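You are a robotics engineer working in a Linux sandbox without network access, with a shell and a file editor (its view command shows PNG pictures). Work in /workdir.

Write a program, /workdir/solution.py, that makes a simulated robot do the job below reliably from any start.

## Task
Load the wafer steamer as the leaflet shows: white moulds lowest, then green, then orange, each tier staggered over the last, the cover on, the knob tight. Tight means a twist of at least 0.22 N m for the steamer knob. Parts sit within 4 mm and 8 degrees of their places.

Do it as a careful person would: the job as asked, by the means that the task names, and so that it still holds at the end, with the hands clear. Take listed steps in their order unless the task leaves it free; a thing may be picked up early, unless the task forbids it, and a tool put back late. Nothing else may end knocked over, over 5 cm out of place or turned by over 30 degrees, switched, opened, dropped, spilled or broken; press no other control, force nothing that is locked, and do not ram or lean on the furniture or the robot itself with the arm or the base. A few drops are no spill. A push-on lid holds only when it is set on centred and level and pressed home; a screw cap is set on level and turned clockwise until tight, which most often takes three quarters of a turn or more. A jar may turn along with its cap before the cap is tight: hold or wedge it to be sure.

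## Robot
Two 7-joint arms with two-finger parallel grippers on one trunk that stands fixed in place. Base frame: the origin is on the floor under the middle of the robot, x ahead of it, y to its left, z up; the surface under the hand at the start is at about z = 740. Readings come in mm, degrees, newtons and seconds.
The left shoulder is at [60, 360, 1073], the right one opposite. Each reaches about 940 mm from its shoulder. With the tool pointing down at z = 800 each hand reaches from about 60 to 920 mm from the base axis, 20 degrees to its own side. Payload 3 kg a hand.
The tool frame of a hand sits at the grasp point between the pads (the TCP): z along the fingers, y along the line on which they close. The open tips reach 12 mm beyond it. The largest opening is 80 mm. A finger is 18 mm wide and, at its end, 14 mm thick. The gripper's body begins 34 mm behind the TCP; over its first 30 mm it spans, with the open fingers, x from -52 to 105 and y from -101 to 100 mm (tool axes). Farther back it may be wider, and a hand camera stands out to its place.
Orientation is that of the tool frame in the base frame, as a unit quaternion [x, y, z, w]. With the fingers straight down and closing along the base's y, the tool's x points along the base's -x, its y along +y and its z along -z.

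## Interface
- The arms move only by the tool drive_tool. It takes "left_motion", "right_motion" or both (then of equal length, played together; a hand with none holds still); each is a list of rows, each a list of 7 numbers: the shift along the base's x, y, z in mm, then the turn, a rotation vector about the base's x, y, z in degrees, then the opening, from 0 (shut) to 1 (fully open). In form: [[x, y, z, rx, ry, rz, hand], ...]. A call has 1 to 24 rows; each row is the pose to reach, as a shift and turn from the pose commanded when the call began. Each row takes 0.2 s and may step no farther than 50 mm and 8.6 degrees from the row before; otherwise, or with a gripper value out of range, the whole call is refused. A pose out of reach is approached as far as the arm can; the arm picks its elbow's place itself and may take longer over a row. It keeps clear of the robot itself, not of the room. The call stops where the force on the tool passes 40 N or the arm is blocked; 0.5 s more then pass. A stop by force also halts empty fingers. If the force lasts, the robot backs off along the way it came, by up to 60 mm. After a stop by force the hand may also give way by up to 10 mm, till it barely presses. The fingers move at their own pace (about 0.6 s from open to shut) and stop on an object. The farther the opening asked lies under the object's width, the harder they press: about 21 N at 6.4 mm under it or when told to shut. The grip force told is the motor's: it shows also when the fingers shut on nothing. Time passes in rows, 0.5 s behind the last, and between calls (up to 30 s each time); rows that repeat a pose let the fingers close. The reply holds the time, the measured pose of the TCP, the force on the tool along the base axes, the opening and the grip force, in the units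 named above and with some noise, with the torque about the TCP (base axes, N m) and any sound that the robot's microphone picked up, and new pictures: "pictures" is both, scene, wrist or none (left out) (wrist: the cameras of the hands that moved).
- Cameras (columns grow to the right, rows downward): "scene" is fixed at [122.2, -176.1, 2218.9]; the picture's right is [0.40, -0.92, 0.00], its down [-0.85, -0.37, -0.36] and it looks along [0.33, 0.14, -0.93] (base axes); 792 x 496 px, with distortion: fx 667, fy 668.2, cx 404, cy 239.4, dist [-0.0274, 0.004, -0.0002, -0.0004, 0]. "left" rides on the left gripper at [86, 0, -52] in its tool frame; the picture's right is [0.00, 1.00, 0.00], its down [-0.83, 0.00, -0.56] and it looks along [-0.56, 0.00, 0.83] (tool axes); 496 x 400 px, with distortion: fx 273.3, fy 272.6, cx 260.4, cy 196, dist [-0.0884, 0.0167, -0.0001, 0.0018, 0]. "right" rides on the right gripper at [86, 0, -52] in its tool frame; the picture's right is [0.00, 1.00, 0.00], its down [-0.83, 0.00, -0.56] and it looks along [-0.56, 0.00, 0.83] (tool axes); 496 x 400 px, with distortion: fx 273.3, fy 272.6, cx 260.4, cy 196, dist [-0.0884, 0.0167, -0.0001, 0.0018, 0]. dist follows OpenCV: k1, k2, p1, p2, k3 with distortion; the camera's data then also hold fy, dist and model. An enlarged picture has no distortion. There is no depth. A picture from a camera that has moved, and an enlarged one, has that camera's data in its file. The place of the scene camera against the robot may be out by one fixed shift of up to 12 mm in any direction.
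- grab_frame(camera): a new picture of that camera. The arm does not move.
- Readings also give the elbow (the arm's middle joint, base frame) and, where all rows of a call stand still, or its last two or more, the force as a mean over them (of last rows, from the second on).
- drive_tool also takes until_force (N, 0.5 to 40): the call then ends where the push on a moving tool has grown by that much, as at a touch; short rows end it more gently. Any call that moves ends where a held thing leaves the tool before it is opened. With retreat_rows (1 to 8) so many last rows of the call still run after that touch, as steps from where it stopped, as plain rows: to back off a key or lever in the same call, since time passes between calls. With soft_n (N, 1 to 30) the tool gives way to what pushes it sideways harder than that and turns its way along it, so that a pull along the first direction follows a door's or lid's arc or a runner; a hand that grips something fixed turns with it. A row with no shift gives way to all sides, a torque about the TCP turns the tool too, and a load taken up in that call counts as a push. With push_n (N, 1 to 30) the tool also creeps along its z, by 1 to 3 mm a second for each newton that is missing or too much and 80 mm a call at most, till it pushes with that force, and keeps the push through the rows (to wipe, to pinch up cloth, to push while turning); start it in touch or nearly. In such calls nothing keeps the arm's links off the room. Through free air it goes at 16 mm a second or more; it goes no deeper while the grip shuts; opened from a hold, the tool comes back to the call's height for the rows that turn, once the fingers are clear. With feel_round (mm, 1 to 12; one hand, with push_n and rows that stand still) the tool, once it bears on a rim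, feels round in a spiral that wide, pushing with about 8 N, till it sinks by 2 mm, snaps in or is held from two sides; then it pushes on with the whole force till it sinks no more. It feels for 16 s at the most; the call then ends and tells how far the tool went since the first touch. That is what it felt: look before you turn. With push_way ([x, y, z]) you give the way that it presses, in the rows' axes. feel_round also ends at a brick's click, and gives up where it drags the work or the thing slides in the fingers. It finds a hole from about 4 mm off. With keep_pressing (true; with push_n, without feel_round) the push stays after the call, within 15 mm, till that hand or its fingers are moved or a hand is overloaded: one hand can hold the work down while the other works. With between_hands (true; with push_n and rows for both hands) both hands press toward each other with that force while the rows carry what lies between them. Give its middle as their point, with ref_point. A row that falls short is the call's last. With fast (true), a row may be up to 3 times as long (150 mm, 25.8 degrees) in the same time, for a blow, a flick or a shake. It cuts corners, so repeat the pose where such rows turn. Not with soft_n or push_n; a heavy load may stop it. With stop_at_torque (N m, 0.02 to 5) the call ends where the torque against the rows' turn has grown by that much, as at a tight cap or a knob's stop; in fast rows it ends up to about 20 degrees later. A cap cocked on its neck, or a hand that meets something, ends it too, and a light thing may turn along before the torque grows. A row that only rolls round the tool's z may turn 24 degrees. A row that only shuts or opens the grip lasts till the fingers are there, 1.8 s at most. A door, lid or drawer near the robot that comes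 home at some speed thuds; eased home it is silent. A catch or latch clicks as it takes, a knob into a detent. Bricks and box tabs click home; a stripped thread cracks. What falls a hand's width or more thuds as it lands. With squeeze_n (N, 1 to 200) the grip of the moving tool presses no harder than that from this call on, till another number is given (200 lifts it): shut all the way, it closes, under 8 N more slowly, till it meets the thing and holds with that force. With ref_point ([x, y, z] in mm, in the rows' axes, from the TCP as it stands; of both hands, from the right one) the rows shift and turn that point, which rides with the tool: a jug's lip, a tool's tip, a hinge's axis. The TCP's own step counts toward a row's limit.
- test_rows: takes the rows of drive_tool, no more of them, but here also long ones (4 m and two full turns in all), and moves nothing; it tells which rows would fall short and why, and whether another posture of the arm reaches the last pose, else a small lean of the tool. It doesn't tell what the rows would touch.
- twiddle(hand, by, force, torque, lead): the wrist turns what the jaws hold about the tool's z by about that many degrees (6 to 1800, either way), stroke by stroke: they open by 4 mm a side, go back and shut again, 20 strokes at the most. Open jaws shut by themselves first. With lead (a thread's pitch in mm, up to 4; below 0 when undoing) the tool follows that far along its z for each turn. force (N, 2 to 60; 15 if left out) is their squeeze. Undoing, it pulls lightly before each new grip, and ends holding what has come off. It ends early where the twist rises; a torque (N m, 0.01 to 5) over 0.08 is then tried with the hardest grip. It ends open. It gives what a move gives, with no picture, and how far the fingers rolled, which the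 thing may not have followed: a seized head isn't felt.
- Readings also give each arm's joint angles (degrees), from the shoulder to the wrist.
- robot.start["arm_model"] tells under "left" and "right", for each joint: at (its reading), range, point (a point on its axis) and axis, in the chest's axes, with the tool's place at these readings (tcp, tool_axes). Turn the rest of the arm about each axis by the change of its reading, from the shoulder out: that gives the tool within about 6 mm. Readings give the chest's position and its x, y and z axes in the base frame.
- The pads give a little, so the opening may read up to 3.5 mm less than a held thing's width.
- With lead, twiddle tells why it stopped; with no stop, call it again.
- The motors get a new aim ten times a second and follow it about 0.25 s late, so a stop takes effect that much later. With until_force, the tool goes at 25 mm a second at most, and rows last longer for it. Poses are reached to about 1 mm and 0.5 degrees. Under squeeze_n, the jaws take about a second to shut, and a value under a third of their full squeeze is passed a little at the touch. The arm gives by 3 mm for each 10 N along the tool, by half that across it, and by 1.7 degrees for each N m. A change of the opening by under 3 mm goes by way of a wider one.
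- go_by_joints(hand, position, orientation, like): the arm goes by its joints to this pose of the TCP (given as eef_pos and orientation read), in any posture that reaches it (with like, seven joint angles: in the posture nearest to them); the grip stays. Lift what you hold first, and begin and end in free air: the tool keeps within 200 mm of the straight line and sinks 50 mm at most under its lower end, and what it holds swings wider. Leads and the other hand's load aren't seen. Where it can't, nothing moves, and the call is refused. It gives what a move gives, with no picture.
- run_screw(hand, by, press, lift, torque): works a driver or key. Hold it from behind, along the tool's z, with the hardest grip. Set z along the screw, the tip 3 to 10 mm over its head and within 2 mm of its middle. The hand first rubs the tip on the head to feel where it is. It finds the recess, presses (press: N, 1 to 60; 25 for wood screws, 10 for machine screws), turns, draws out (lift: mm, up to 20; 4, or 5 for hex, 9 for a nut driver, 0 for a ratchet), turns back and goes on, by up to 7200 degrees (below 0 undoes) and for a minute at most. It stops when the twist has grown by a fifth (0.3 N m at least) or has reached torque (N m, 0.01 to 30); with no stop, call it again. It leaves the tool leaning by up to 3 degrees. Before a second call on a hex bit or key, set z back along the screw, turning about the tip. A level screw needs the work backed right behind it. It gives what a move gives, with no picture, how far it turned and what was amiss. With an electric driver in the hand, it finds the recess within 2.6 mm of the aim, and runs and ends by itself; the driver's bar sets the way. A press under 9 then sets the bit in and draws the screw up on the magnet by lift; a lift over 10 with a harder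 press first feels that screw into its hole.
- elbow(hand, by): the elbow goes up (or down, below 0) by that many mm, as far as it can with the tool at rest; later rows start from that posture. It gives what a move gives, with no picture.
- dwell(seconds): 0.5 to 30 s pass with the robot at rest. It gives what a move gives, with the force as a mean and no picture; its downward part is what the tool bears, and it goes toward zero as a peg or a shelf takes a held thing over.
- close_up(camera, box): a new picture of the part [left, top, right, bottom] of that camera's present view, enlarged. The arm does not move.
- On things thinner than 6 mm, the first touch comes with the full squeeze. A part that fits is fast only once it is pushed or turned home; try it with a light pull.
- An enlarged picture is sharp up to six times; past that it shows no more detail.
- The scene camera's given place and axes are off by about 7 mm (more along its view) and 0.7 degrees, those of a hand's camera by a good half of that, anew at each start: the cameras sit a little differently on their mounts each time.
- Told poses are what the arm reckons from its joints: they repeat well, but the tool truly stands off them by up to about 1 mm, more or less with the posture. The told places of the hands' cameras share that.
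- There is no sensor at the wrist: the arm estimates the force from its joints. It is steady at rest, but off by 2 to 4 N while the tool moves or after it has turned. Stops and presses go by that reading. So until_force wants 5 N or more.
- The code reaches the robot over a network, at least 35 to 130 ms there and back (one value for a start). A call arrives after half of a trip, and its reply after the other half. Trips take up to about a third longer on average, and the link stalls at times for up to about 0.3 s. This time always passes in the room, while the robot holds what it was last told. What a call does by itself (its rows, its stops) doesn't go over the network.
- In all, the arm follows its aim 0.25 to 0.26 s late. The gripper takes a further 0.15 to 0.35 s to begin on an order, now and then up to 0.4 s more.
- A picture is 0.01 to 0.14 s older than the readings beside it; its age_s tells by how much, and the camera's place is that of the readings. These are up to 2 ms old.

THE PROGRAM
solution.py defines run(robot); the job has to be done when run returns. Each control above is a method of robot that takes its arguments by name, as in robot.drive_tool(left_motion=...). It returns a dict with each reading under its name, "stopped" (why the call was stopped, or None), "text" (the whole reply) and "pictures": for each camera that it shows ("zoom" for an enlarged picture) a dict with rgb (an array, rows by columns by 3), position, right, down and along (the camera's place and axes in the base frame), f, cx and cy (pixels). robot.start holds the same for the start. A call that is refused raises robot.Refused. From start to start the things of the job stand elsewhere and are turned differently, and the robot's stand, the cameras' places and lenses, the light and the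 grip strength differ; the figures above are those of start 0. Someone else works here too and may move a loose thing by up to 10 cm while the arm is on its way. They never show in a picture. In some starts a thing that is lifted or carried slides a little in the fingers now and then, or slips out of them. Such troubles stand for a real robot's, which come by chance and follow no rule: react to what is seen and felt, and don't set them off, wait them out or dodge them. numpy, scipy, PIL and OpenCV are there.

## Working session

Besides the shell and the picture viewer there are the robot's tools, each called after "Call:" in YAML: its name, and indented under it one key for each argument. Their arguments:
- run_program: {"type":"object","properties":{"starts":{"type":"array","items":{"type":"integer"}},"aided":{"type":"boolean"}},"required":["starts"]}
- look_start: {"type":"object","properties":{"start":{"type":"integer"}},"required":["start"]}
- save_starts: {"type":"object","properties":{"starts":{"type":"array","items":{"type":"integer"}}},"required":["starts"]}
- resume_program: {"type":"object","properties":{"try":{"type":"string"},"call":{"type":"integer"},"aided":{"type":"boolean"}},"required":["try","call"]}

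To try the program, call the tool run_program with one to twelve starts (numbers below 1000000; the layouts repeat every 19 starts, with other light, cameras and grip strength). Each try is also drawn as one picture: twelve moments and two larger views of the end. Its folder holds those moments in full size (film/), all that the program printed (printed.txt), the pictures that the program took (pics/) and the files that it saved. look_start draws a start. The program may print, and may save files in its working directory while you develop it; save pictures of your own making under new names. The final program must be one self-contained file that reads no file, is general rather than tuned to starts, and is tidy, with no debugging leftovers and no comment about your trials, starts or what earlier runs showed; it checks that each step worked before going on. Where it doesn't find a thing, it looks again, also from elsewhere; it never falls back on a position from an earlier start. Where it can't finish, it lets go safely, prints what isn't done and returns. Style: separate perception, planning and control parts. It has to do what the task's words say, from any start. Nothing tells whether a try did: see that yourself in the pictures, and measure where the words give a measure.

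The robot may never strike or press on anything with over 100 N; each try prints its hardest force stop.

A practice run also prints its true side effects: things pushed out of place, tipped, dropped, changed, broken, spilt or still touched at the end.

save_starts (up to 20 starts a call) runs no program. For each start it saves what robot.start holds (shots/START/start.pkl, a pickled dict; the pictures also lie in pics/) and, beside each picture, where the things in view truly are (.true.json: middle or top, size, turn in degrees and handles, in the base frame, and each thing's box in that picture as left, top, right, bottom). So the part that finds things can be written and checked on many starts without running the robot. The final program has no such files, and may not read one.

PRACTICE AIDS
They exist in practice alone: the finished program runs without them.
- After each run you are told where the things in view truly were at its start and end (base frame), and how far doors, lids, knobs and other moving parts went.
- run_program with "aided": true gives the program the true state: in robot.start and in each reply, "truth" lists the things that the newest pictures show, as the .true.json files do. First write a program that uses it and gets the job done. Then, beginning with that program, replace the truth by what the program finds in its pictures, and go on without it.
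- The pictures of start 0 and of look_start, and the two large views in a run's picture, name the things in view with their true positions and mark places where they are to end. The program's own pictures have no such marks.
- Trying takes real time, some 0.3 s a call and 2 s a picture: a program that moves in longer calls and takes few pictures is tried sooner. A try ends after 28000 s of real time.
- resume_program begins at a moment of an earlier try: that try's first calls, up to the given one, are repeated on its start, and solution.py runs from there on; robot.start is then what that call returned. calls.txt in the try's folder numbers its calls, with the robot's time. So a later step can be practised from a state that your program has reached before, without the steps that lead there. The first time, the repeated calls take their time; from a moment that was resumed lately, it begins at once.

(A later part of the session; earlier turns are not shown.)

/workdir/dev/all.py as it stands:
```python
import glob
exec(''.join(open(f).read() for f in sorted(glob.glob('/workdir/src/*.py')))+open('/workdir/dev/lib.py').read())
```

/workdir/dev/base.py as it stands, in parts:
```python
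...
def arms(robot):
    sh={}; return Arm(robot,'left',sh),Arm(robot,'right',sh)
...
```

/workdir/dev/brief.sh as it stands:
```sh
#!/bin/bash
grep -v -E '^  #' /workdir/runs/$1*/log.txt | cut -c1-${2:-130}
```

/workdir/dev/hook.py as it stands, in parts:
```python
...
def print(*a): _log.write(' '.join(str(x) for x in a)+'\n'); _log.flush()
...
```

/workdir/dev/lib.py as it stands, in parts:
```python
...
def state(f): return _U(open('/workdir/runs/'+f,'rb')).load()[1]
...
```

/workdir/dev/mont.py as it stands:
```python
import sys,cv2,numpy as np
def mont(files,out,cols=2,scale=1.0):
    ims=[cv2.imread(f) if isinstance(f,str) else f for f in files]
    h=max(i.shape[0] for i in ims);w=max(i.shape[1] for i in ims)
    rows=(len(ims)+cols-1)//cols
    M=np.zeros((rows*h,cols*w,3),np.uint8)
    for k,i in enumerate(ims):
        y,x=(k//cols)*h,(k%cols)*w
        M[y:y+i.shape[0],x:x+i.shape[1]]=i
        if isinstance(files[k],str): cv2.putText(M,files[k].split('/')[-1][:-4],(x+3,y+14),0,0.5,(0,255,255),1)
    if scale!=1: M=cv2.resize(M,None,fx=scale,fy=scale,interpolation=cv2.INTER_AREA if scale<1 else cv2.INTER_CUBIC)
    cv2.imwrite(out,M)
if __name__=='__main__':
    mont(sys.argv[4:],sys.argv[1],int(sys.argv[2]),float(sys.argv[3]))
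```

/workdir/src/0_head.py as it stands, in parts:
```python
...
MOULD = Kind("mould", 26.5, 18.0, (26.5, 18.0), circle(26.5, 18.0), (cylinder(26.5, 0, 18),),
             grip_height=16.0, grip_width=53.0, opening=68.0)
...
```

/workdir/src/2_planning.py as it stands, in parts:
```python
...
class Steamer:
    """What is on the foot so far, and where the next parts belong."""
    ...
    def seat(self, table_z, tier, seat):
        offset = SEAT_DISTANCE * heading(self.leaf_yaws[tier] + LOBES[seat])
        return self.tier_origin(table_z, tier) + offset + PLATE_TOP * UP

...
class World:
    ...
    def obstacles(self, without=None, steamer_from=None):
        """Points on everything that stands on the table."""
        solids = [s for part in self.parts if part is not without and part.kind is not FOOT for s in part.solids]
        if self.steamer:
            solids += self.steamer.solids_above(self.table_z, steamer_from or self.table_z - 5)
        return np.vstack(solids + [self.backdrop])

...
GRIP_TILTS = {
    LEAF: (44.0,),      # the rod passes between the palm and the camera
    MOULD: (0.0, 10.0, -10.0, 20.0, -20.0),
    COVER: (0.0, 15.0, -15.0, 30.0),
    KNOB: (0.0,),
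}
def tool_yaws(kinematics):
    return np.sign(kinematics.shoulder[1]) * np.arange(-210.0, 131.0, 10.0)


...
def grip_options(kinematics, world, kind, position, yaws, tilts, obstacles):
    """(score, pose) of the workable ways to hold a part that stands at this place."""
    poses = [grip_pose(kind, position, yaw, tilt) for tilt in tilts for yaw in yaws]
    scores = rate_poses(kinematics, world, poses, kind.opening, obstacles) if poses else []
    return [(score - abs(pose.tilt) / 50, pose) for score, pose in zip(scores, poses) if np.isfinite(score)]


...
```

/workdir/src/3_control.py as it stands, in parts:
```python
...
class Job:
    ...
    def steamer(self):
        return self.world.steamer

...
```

Call:
run_program:
  starts: [1,2,3,4]
  aided: true

```text
start 1: the program ran to its end; ended at 369 s after 172 calls; force stops 0; side effects: none; picture: runs/018_start1/film.png
truly, at the start (base frame, mm): steamer foot middle [586.0, -62.0, 810.0], turned -100.0 degrees; steamer leaf middle [487.0, 143.0, 756.0], turned -80.0 degrees; white sago mould middle [442.0, -2.0, 749.0], turned 127.0 degrees; white sago mould middle [747.0, -454.0, 749.0], turned 69.0 degrees; white sago mould middle [438.0, -279.0, 749.0], turned -128.0 degrees; steamer leaf middle [681.0, 159.0, 756.0], turned -46.0 degrees; green sago mould middle [428.0, -192.0, 749.0], turned -82.0 degrees; green sago mould middle [539.0, -190.0, 749.0], turned -73.0 degrees; green sago mould middle [616.0, -572.0, 749.0], turned 77.0 degrees; steamer leaf middle [528.0, 416.0, 756.0], turned 155.0 degrees; orange sago mould middle [639.0, -431.0, 749.0], turned -146.0 degrees; orange sago mould middle [536.0, -541.0, 749.0], turned 163.0 degrees; orange sago mould middle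 [443.0, -419.0, 749.0], turned -131.0 degrees; drip cover middle [693.0, -254.0, 751.0], turned -92.0 degrees; steamer knob middle [729.0, -94.0, 750.0], turned -130.0 degrees; leaflet middle [938.0, -34.0, 873.0], turned -93.0 degrees
truly, at the end (base frame, mm): steamer foot middle [586.0, -62.0, 810.0], turned -100.0 degrees; steamer leaf middle [487.0, 143.0, 756.0], turned -80.0 degrees; white sago mould middle [636.0, -71.0, 769.0], turned 127.0 degrees; white sago mould middle [747.0, -454.0, 749.0], turned 69.0 degrees; white sago mould middle [467.0, -252.0, 749.0], turned 60.0 degrees; steamer leaf middle [578.0, -71.0, 774.0], turned -40.0 degrees; green sago mould middle [428.0, -192.0, 749.0], turned -82.0 degrees; green sago mould middle [539.0, -190.0, 749.0], turned -73.0 degrees; green sago mould middle [616.0, -572.0, 749.0], turned 77.0 degrees; orange sago mould middle [639.0, -431.0, 749.0], turned -146.0 degrees; orange sago mould middle [536.0, -541.0, 749.0], turned 163.0 degrees; orange sago mould middle [443.0, -419.0, 749.0], turned -131.0 degrees; drip cover middle [693.0, -254.0, 751.0], turned -92.0 degrees; steamer knob middle [729.0, -94.0, 750.0], turned -130.0 degrees
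GAVE UP white mould 1

start 2: the program ran to its end; ended at 392 s after 181 calls; force stops 0; side effects: none; picture: runs/018_start2/film.png
truly, at the start (base frame, mm): steamer foot middle [605.0, 150.0, 810.0], turned -90.0 degrees; steamer leaf middle [484.0, 329.0, 756.0], turned -82.0 degrees; white sago mould middle [448.0, 106.0, 749.0], turned -115.0 degrees; white sago mould middle [679.0, -192.0, 749.0], turned 78.0 degrees; white sago mould middle [474.0, -148.0, 749.0], turned -93.0 degrees; steamer leaf middle [671.0, 346.0, 756.0], turned -45.0 degrees; green sago mould middle [499.0, -245.0, 749.0], turned 98.0 degrees; green sago mould middle [731.0, 114.0, 749.0], turned 57.0 degrees; green sago mould middle [396.0, -249.0, 749.0], turned -134.0 degrees; steamer leaf middle [606.0, 611.0, 756.0], turned -28.0 degrees; orange sago mould middle [493.0, 6.0, 749.0], turned 16.0 degrees; orange sago mould middle [746.0, -277.0, 749.0], turned -63.0 degrees; orange sago mould middle [529.0, -330.0, 749.0], turned 90.0 degrees; drip cover middle [666.0, -45.0, 751.0], turned -87.0 degrees; steamer knob middle [461.0, 200.0, 750.0], turned -129.0 degrees; leaflet middle [914.0, 147.0, 873.0], turned -98.0 degrees
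truly, at the end (base frame, mm): steamer foot middle [606.0, 150.0, 810.0], turned -90.0 degrees; steamer leaf middle [484.0, 329.0, 756.0], turned -82.0 degrees; white sago mould middle [581.0, 194.0, 770.0], turned -85.0 degrees; white sago mould middle [647.0, -85.0, 756.0], turned -76.0 degrees; white sago mould middle [656.0, 149.0, 770.0], turned -93.0 degrees; steamer leaf middle [599.0, 139.0, 774.0], turned -31.0 degrees; green sago mould middle [499.0, -245.0, 749.0], turned 98.0 degrees; green sago mould middle [731.0, 114.0, 749.0], turned 57.0 degrees; green sago mould middle [396.0, -249.0, 749.0], turned -134.0 degrees; steamer leaf middle [606.0, 611.0, 756.0], turned -28.0 degrees; orange sago mould middle [493.0, 6.0, 749.0], turned 16.0 degrees; orange sago mould middle [746.0, -277.0, 749.0], turned -63.0 degrees; orange sago mould middle [529.0, -330.0, 749.0], turned 90.0 degrees; drip cover middle [666.0, -45.0, 751.0], turned -87.0 degrees; steamer knob middle [461.0, 200.0, 750.0], turned -129.0 degrees
GAVE UP white mould 2

start 3: the program ran to its end; ended at 185 s after 66 calls; force stops 0; side effects: none; picture: runs/018_start3/film.png
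truly, at the start (base frame, mm): steamer foot middle [805.0, 136.0, 810.0], turned 13.0 degrees; steamer leaf middle [598.0, 310.0, 756.0], turned -85.0 degrees; white sago mould middle [521.0, 23.0, 749.0], turned -172.0 degrees; white sago mould middle [545.0, -376.0, 749.0], turned -179.0 degrees; white sago mould middle [671.0, -256.0, 749.0], turned 17.0 degrees; steamer leaf middle [796.0, 369.0, 756.0], turned 86.0 degrees; green sago mould middle [548.0, -90.0, 749.0], turned 64.0 degrees; green sago mould middle [613.0, 0.0, 749.0], turned -5.0 degrees; green sago mould middle [824.0, -281.0, 749.0], turned 144.0 degrees; steamer leaf middle [812.0, 632.0, 756.0], turned -62.0 degrees; orange sago mould middle [608.0, -175.0, 749.0], turned 8.0 degrees; orange sago mould middle [574.0, -253.0, 749.0], turned -79.0 degrees; orange sago mould middle [630.0, -82.0, 749.0], turned 179.0 degrees; drip cover middle [778.0, -56.0, 751.0], turned -90.0 degrees; steamer knob middle [683.0, 147.0, 750.0], turned 120.0 degrees
truly, at the end (base frame, mm): steamer foot middle [806.0, 136.0, 810.0], turned 13.0 degrees; steamer leaf middle [797.0, 127.0, 774.0], turned -47.0 degrees; white sago mould middle [521.0, 23.0, 749.0], turned -172.0 degrees; white sago mould middle [545.0, -376.0, 749.0], turned -179.0 degrees; white sago mould middle [671.0, -256.0, 749.0], turned 17.0 degrees; steamer leaf middle [796.0, 369.0, 756.0], turned 86.0 degrees; green sago mould middle [548.0, -90.0, 749.0], turned 64.0 degrees; green sago mould middle [613.0, 0.0, 749.0], turned -5.0 degrees; green sago mould middle [824.0, -281.0, 749.0], turned 144.0 degrees; steamer leaf middle [812.0, 632.0, 756.0], turned -62.0 degrees; orange sago mould middle [608.0, -175.0, 749.0],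 turned 8.0 degrees; orange sago mould middle [574.0, -253.0, 749.0], turned -79.0 degrees; orange sago mould middle [630.0, -82.0, 749.0], turned 179.0 degrees; drip cover middle [778.0, -56.0, 751.0], turned -90.0 degrees; steamer knob middle [683.0, 147.0, 750.0], turned 120.0 degrees
GAVE UP white mould 1

start 4: the program ran to its end; ended at 371 s after 180 calls; force stops 0; side effects: none; picture: runs/018_start4/film.png
truly, at the start (base frame, mm): steamer foot middle [666.0, 103.0, 810.0], turned -94.0 degrees; steamer leaf middle [538.0, 318.0, 756.0], turned 1.0 degrees; white sago mould middle [538.0, 38.0, 749.0], turned 63.0 degrees; white sago mould middle [567.0, -196.0, 749.0], turned -104.0 degrees; white sago mould middle [476.0, -213.0, 749.0], turned 73.0 degrees; steamer leaf middle [742.0, 317.0, 756.0], turned -56.0 degrees; green sago mould middle [494.0, -95.0, 749.0], turned -96.0 degrees; green sago mould middle [572.0, -62.0, 749.0], turned -167.0 degrees; green sago mould middle [766.0, -307.0, 749.0], turned -164.0 degrees; steamer leaf middle [562.0, 541.0, 756.0], turned 117.0 degrees; orange sago mould middle [545.0, -380.0, 749.0], turned -142.0 degrees; orange sago mould middle [655.0, -279.0, 749.0], turned 30.0 degrees; orange sago mould middle [662.0, -373.0, 749.0], turned -62.0 degrees; drip cover middle [735.0, -77.0, 751.0], turned -87.0 degrees; steamer knob middle [498.0, 175.0, 750.0], turned 11.0 degrees
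truly, at the end (base frame, mm): steamer foot middle [667.0, 103.0, 810.0], turned -94.0 degrees; steamer leaf middle [538.0, 318.0, 756.0], turned 1.0 degrees; white sago mould middle [717.0, 99.0, 769.0], turned 63.0 degrees; white sago mould middle [567.0, -196.0, 749.0], turned -104.0 degrees; white sago mould middle [478.0, -215.0, 749.0], turned 73.0 degrees; steamer leaf middle [660.0, 93.0, 774.0], turned -34.0 degrees; green sago mould middle [494.0, -95.0, 749.0], turned -96.0 degrees; green sago mould middle [572.0, -62.0, 749.0], turned -167.0 degrees; green sago mould middle [766.0, -307.0, 749.0], turned -164.0 degrees; steamer leaf middle [562.0, 541.0, 756.0], turned 117.0 degrees; orange sago mould middle [545.0, -380.0, 749.0], turned -142.0 degrees; orange sago mould middle [655.0, -279.0, 749.0], turned 30.0 degrees; orange sago mould middle [662.0, -373.0, 749.0], turned -62.0 degrees; drip cover middle [735.0, -77.0, 751.0], turned -87.0 degrees
GAVE UP white mould 1
```

```bash
cd /workdir; for s in 1 2 3 4; do echo == $s; dev/brief.sh 018_start$s 120 | grep -v -E 'HOLD|MAP|fit_standing' | head -$((s==2?34:19)) | sed 's/fit_//'; done; grep -h -B3 'left the fingers' runs/018_start*/log.txt | grep -v -E 'HOLD|FIT' | cut -c1-130
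```

```text
== 1
STEP 0 survey after call 0 real 0 cpu 1
  CAL left [ 1.47  0.99 -3.87 -0.1   0.18 -0.09] 738.9
  CAL right [-1.9  -1.18 -0.54 -0.2   0.36  0.3 ] 740.01
STEP 1 leaf 1 after call 38 real 151 cpu 33
  FIT 19 level [586.02 -62.28 738.9 ] yaw 0.0 lean [0. 0.] sup 1.00 vis 1.00
  FIT 20 level [586.05 -62.24 738.9 ] yaw 0.0 lean [0. 0.] sup 1.00 vis 1.00
  FIT 21 rod [586.06 -62.69 739.46] yaw -9.6 lean [0. 0.] sup 1.00 vis 1.00
  FIT 23 close [691.25 166.37 784.49] yaw 104.8 lean [-0.53 -0.02] sup 1.00 vis 0.69
  FIT 24 close [586.6  -62.53 898.56] yaw 110.7 lean [-0.19  0.07] sup 0.96 vis 0.69
  FIT 25 level [586.28 -62.57 756.9 ] yaw -9.2 lean [0. 0.] sup 0.86 vis 0.94
STEP 2 white mould 1 after call 58 real 226 cpu 37
  FIT 27 close [443.19  -2.68 785.08] yaw -51.0 lean [-0.01 -0.01] sup 0.88 vis 1.00
  FIT 28 level [586.74 -62.8  756.9 ] yaw -9.2 lean [0. 0.] sup 0.92 vis 0.90
  FIT 29 close [635.86 -70.56 859.94] yaw -51.2 lean [ 0.02 -0.07] sup 0.89 vis 1.00
  FIT 30 close [635.09 -68.67 765.18] yaw -50.4 lean [-8.02  7.65] sup 0.72 vis 1.00
white mould 1: the mould is not seen in its seat
  FIT 33 close [ 437.96 -280.18  784.81] yaw -151.8 lean [-0.16  0.01] sup 0.85 vis 1.00
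  FIT 34 level [585.81 -62.63 756.9 ] yaw -9.5 lean [0. 0.] sup 0.65 vis 0.91
  FIT 35 close [636.46 -71.17 859.74] yaw -50.7 lean [-0.21 -0.07] sup 0.91 vis 1.00
== 2
STEP 0 survey after call 0 real 0 cpu 1
  CAL left [ 1.99  0.24  0.96 -0.02  0.1   0.36] 738.88
  CAL right [ 2.09 -0.91 -7.85 -0.38  0.27 -0.14] 739.61
STEP 1 leaf 1 after call 38 real 148 cpu 32
  FIT 19 level [604.85 149.66 738.88] yaw 0.0 lean [0. 0.] sup 0.99 vis 1.00
  FIT 20 level [604.56 149.87 738.88] yaw 0.0 lean [0. 0.] sup 1.00 vis 1.00
  FIT 21 rod [604.88 150.08 739.86] yaw 0.1 lean [0. 0.] sup 0.97 vis 1.00
  FIT 23 close [678.47 355.26 784.25] yaw -134.8 lean [ 0.04 -0.14] sup 0.97 vis 0.55
  FIT 24 close [604.72 150.35 898.88] yaw -120.2 lean [0.14 0.16] sup 0.94 vis 0.55
  FIT 25 level [605.57 150.36 756.88] yaw 0.1 lean [0. 0.] sup 0.74 vis 0.70
STEP 2 white mould 1 after call 58 real 232 cpu 36
white mould 1: things round the mould are not as they were
  FIT 29 close [ 473.43 -147.65  785.22] yaw -41.1 lean [ 0.12 -0.36] sup 0.78 vis 1.00
  FIT 30 level [605.79 150.26 756.88] yaw 0.1 lean [0. 0.] sup 0.89 vis 0.90
  FIT 31 close [655.83 150.07 859.76] yaw -41.2 lean [-0.07 -0.13] sup 0.91 vis 1.00
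  FIT 32 close [655.69 150.03 760.8 ] yaw -41.3 lean [0.03 0.1 ] sup 0.91 vis 1.00
STEP 3 white mould 2 after call 80 real 298 cpu 43
  FIT 34 close [447.58 104.88 785.96] yaw 117.7 lean [0.16 0.07] sup 0.67 vis 1.00
  FIT 35 level [604.41 149.64 757.61] yaw 0.1 lean [0. 0.] sup 0.83 vis 0.87
  FIT 36 close [579.68 194.02 861.1 ] yaw 147.8 lean [-0.14 -0.06] sup 0.77 vis 1.00
  FIT 37 close [572.92 197.26 741.33] yaw 148.5 lean [-0.35 -0.54] sup 0.73 vis 1.00
white mould 2: the mould is not seen in its seat
white mould 2: the mould left the fingers
  FIT 42 close [ 673.66 -194.46  786.1 ] yaw 88.4 lean [ 0.   -0.21] sup 0.68 vis 1.00
  FIT 43 level [604.76 149.75 757.61] yaw -0.3 lean [0. 0.] sup 0.54 vis 0.94
  FIT 44 close [578.08 193.15 861.48] yaw 148.1 lean [ 0.07 -0.11] sup 0.77 vis 1.00
white mould 2: the mould met something above its seat
  FIT 47 close [ 673.46 -195.07  785.77] yaw 88.6 lean [ 0.18 -0.08] sup 0.68 vis 1.00
  FIT 48 level [604.7  149.64 757.61] yaw -0.4 lean [0. 0.] sup 0.53 vis 0.94
  FIT 49 close [578.32 193.57 860.82] yaw 147.8 lean [0.24 0.08] sup 0.80 vis 1.00
white mould 2: the mould met something above its seat
  FIT 52 close [ 673.57 -194.26  785.47] yaw 88.3 lean [0.39 0.11] sup 0.71 vis 1.00
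  FIT 53 level [604.73 149.17 757.61] yaw -0.6 lean [0. 0.] sup 0.56 vis 0.93
  FIT 54 close [580.46 192.2  862.5 ] yaw 147.6 lean [ 0.55 -0.19] sup 0.75 vis 1.00
== 3
STEP 0 survey after call 0 real 0 cpu 1
  CAL left [-1.43  0.02  3.15  0.47  0.11 -0.23] 738.83
  CAL right [-1.23  1.68  3.19 -0.33  0.26 -0.41] 740.29
STEP 1 leaf 1 after call 38 real 150 cpu 33
  FIT 19 level [805.81 136.11 738.83] yaw 0.0 lean [0. 0.] sup 1.00 vis 1.00
  FIT 20 level [805.87 136.05 738.83] yaw 0.0 lean [0. 0.] sup 1.00 vis 1.00
  FIT 21 rod [806.02 135.78 739.58] yaw -17.5 lean [0. 0.] sup 0.97 vis 1.00
  FIT 23 close [611.84 309.99 784.19] yaw -178.1 lean [ 0.   -0.08] sup 1.00 vis 0.72
  FIT 24 close [806.13 134.83 898.88] yaw -137.8 lean [0.04 0.37] sup 0.98 vis 0.74
  FIT 25 level [806.49 135.97 756.83] yaw -17.3 lean [0. 0.] sup 0.93 vis 0.97
STEP 2 white mould 1 after call 59 real 243 cpu 41
white mould 1: the mould or its place is out of reach
white mould 1: the mould or its place is out of reach
white mould 1: the mould or its place is out of reach
white mould 1: the mould or its place is out of reach
white mould 1: the mould or its place is out of reach
white mould 1: the mould or its place is out of reach
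GAVE UP
END after call 65 real 305
== 4
STEP 0 survey after call 0 real 0 cpu 1
  CAL left [-5.09 -0.48  6.57 -0.1  -0.03 -0.31] 737.88
  CAL right [-2.17  1.03  2.06 -0.2   0.15 -0.08] 740.42
STEP 1 leaf 1 after call 38 real 150 cpu 32
  FIT 19 level [667.12 103.22 737.88] yaw 0.0 lean [0. 0.] sup 1.00 vis 1.00
  FIT 20 level [667.18 103.12 737.88] yaw 0.0 lean [0. 0.] sup 1.00 vis 1.00
  FIT 21 rod [667.16 102.72 738.13] yaw -4.2 lean [0. 0.] sup 0.67 vis 1.00
  FIT 23 close [753.9  323.79 783.14] yaw 94.3 lean [-0.05 -0.17] sup 0.97 vis 0.58
  FIT 24 close [667.07 102.94 898.02] yaw 115.5 lean [-0.13 -0.2 ] sup 0.92 vis 0.58
  FIT 25 level [667.24 103.28 755.88] yaw -4.5 lean [0. 0.] sup 0.77 vis 0.84
STEP 2 white mould 1 after call 58 real 224 cpu 36
  FIT 27 close [538.03  37.37 783.88] yaw -35.6 lean [-0.05 -0.03] sup 0.88 vis 1.00
  FIT 28 level [666.98 103.26 755.88] yaw -4.5 lean [0. 0.] sup 0.88 vis 0.90
  FIT 29 close [717.36  99.39 858.61] yaw -36.2 lean [-0.05 -0.02] sup 0.90 vis 1.00
  FIT 30 close [716.53  99.53 767.92] yaw -35.9 lean [-13.62  10.04] sup 0.73 vis 1.00
white mould 1: the mould is not seen in its seat
  FIT 33 close [ 476.   -213.13  783.93] yaw -35.6 lean [-0.16 -0.1 ] sup 0.91 vis 1.00
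  FIT 34 level [666.92 103.04 755.88] yaw -4.5 lean [0. 0.] sup 0.63 vis 0.90
  FIT 35 close [717.12  99.57 858.65] yaw -36.1 lean [-0.   -0.18] sup 0.88 vis 1.00
  #127 277.1 l [515.6,-199.1,810.8] F[0.3,-0.1,-2.6] Tz0.07 w0.0/11.4 q[43,54,14,76,-23,58,-46]  ['stopped in row 8 (left hand): t
white mould 1: the mould left the fingers
--
  #106 235.6 r [678.7,-191.2,760.1] F[1.0,1.3,1.7] Tz-0.02 w51.0/37.9 q[8,45,9,100,-25,41,-55]  
  #107 237.7 r [678.3,-191.3,804.1] F[0.6,-0.5,-0.5] Tz-0.17 w0.0/21.5 q[8,40,10,102,-24,44,-57]  ['stopped in row 6 (right hand):
white mould 2: the mould left the fingers
--
  #179 384.4 r [618.9,22.7,826.8] F[-1.4,-0.8,3.1] Tz-0.13 w0.0/22.6 q[21,43,18,95,-31,48,-67]  ['stopped in row 11 (right hand): 
white mould 2: the mould left the fingers
```

```bash
cd /workdir && python3 dev/mont.py /tmp/m.png 4 1.0 runs/018_start1/fits/030_close.jpg runs/018_start4/fits/030_close.jpg runs/018_start2/fits/{037,032,034,042}_close.jpg runs/018_start4/fits/021_rod.jpg runs/018_start2/fits/043_level.jpg; cat > dev/slips.py <<'E'
import re,glob,sys,numpy as np
n=0
for f in sorted(glob.glob('/workdir/runs/*/log.txt')):
    t0=None
    for l in open(f):
        m=re.match(r'  #(\d+) ([\d.]+) (\w) (\[.*?\]) F.* w([\d.]+)/([\d.]+)',l)
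        if not m: continue
        t=float(m[2]);p=np.array(eval(m[4]));w=float(m[5]);g=float(m[6])
        if t0 is None and w>15 and g>8: t0,p0,w0,side,d,last,tl=t,p,w,m[3],0,p,t; n+=1; continue
        if t0 is None or m[3]!=side: continue
        d+=np.linalg.norm(p-last);last=p
        if 'left the tool' in l or w<w0-8:
            if f.split('/')[3]>=(sys.argv[1:] or [''])[0]: print(f.split('/')[3],'#'+m[1],'w',w0,f'after {tl-t0:.1f}-{t-t0:.1f}s {d:.0f}mm height {p[2]-p0[2]:.0f}',re.findall(r'row \d+',l))
            t0=None
        elif g<3: t0=None
        tl=t
print(n,'grips')
E
python3 dev/slips.py; grep -B6 'things round' runs/018_start2/log.txt | cut -c1-150
```

```text
010_start0 #25 w 51.4 after 0.0-2.5s 54mm height 54 ['row 6']
010_start0 #103 w 51.1 after 0.0-1.8s 54mm height 54 []
011_start0 #69 w 24.1 after 1.8-5.8s 228mm height 55 ['row 9']
018_start1 #127 w 51.5 after 2.7-5.4s 159mm height 51 ['row 8']
018_start2 #107 w 51.0 after 0.0-2.1s 44mm height 44 ['row 6']
018_start2 #179 w 50.9 after 2.6-7.0s 266mm height 67 ['row 11']
42 grips
  #58 picture 25 drive_tool
  FIT 25 fit_level [605.57 150.36 756.88] yaw 0.1 lean [0. 0.] sup 0.74 vis 0.70
STEP 2 white mould 1 after call 58 real 232 cpu 36
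  #59 147.1 l [632.1,321.6,829.3] F[-1.7,-1.2,-2.3] Tz0.07 w80.0/0.0 q[22,30,-18,115,7,45,-30]  
  #60 picture 26 drive_tool
  FIT 26 fit_standing [631.54 321.88 738.88] yaw 0.0 lean [0. 0.] sup 0.00 vis 1.00
white mould 1: things round the mould are not as they were
```

View /tmp/m.png

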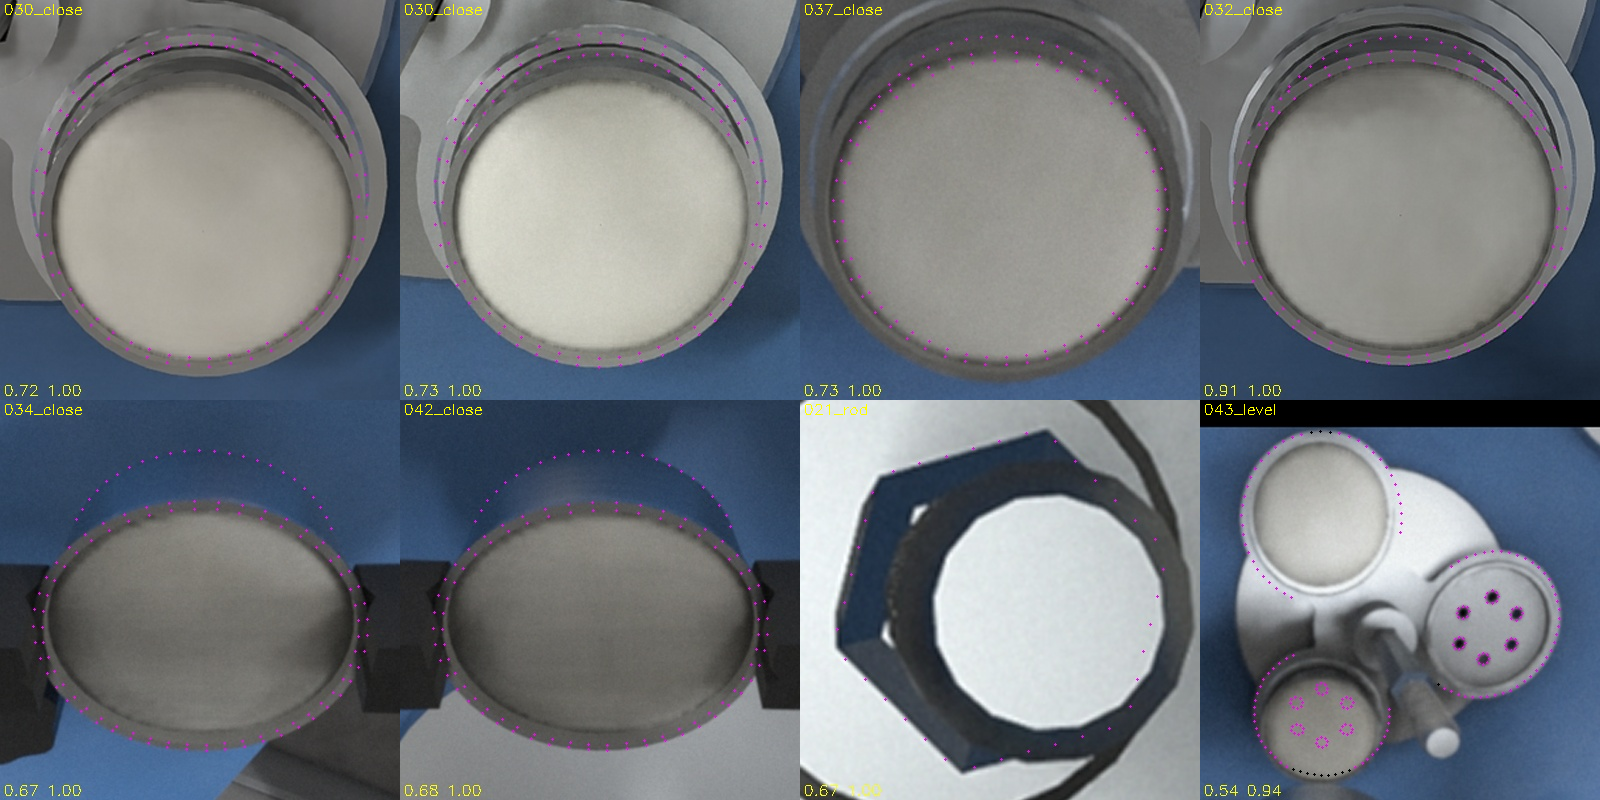

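```bash
cd /workdir && cat > /tmp/a.py <<'E'
exec(open('/workdir/dev/all.py').read())
for s in range(9):
    o=[]
    for k in (s,s+19,s+38):
        for f in glob.glob(f'/workdir/shots/{k}/pics/*.true.json'):
            t=[x['centre'][:2] for x in json.load(open(f))['things'] if x['name']=='steamer foot']
            if t: o.append(t[0]);break
    print(s,o)
job=state('018_start3/state2.pkl'); w=job.world; w.parts=[]; k=job.arms[0].kinematics
for dx in (0,-15,-30,-45):
  for tier in range(3):
    row=[]
    for a in range(-77,50,15):
        w.steamer=Steamer(np.array([806.+dx,136,740])); w.steamer.leaf_yaws=[a+60*(tier-t) for t in range(tier+1)]
        g=w.steamer.seat(w.table_z,tier,0)
        o=grip_options(k,w,MOULD,g,tool_yaws(k),GRIP_TILTS[MOULD],w.obstacles(None,g[2]))
        b=max(o,key=lambda x:x[0],default=None)
        row.append(f'{len(o)}:{b[1].yaw:.0f}/{b[1].tilt:.0f}' if b else '-')
    print(dx,tier,*[f'{r:12s}' for r in row])
E
python3 /tmp/a.py
```

```text
0 [[686.0, -14.0], [686.0, -14.0], [686.0, -14.0]]
1 [[586.0, -62.0], [586.0, -61.0], [586.0, -61.0]]
2 [[605.0, 150.0], [605.0, 150.0], [605.0, 150.0]]
3 [[805.0, 136.0], [805.0, 136.0], [805.0, 136.0]]
4 [[666.0, 103.0], [666.0, 103.0], [666.0, 103.0]]
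5 [[553.0, 90.0], [553.0, 90.0], [553.0, 90.0]]
6 [[601.0, 40.0], [601.0, 40.0], [601.0, 40.0]]
7 [[658.0, 108.0], [658.0, 108.0], [658.0, 108.0]]
8 [[651.0, -52.0], [651.0, -52.0], [651.0, -52.0]]
0 0 4:50/-20     -            -            -            -            -            -            -            6:90/20     
0 1 7:-120/20    1:-80/-10    -            -            -            -            -            1:10/-10     10:90/20    
0 2 21:-60/-10   10:-40/-10   1:-60/-10    2:-50/-10    1:10/-20     2:20/-10     4:-10/-10    9:0/-10      20:20/-10   
-15 0 14:-120/10   3:60/-20     -            -            -            -            -            -            17:80/10    
-15 1 26:-120/10   6:-40/-10    2:-30/-10    2:-50/-10    -            1:-20/-10    2:-10/-10    5:10/-10     26:70/0     
-15 2 46:-60/-10   27:-40/-10   16:-30/-10   16:-20/-10   13:-20/-10   14:-20/-10   16:-10/-10   32:10/-10    52:20/-10   
-30 0 16:-120/10   14:-100/10   5:-70/0      -            -            -            5:-10/0      10:70/10     20:80/10    
-30 1 29:-50/0     23:-90/0     13:-20/0     12:-60/0     2:0/-10      13:-30/0     16:40/0      23:0/0       33:70/0     
-30 2 49:-80/-10   44:-60/-10   32:-40/-10   33:-20/-10   28:-20/-10   36:-20/-10   39:0/-10     49:10/-10    62:30/-10   
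-45 0 18:-120/10   17:-100/10   8:-90/10     5:-10/0      5:-40/0      5:20/0       12:-10/0     16:70/10     23:80/10    
-45 1 34:-50/0     27:-90/0     18:-20/0     14:-60/0     13:10/0      13:-30/0     21:40/0      29:0/0       44:70/0     
-45 2 57:-110/0    47:-80/-10   37:-60/-10   34:-50/-10   33:-40/-10   38:-20/-10   48:0/-10     57:10/-10    74:10/0     
```

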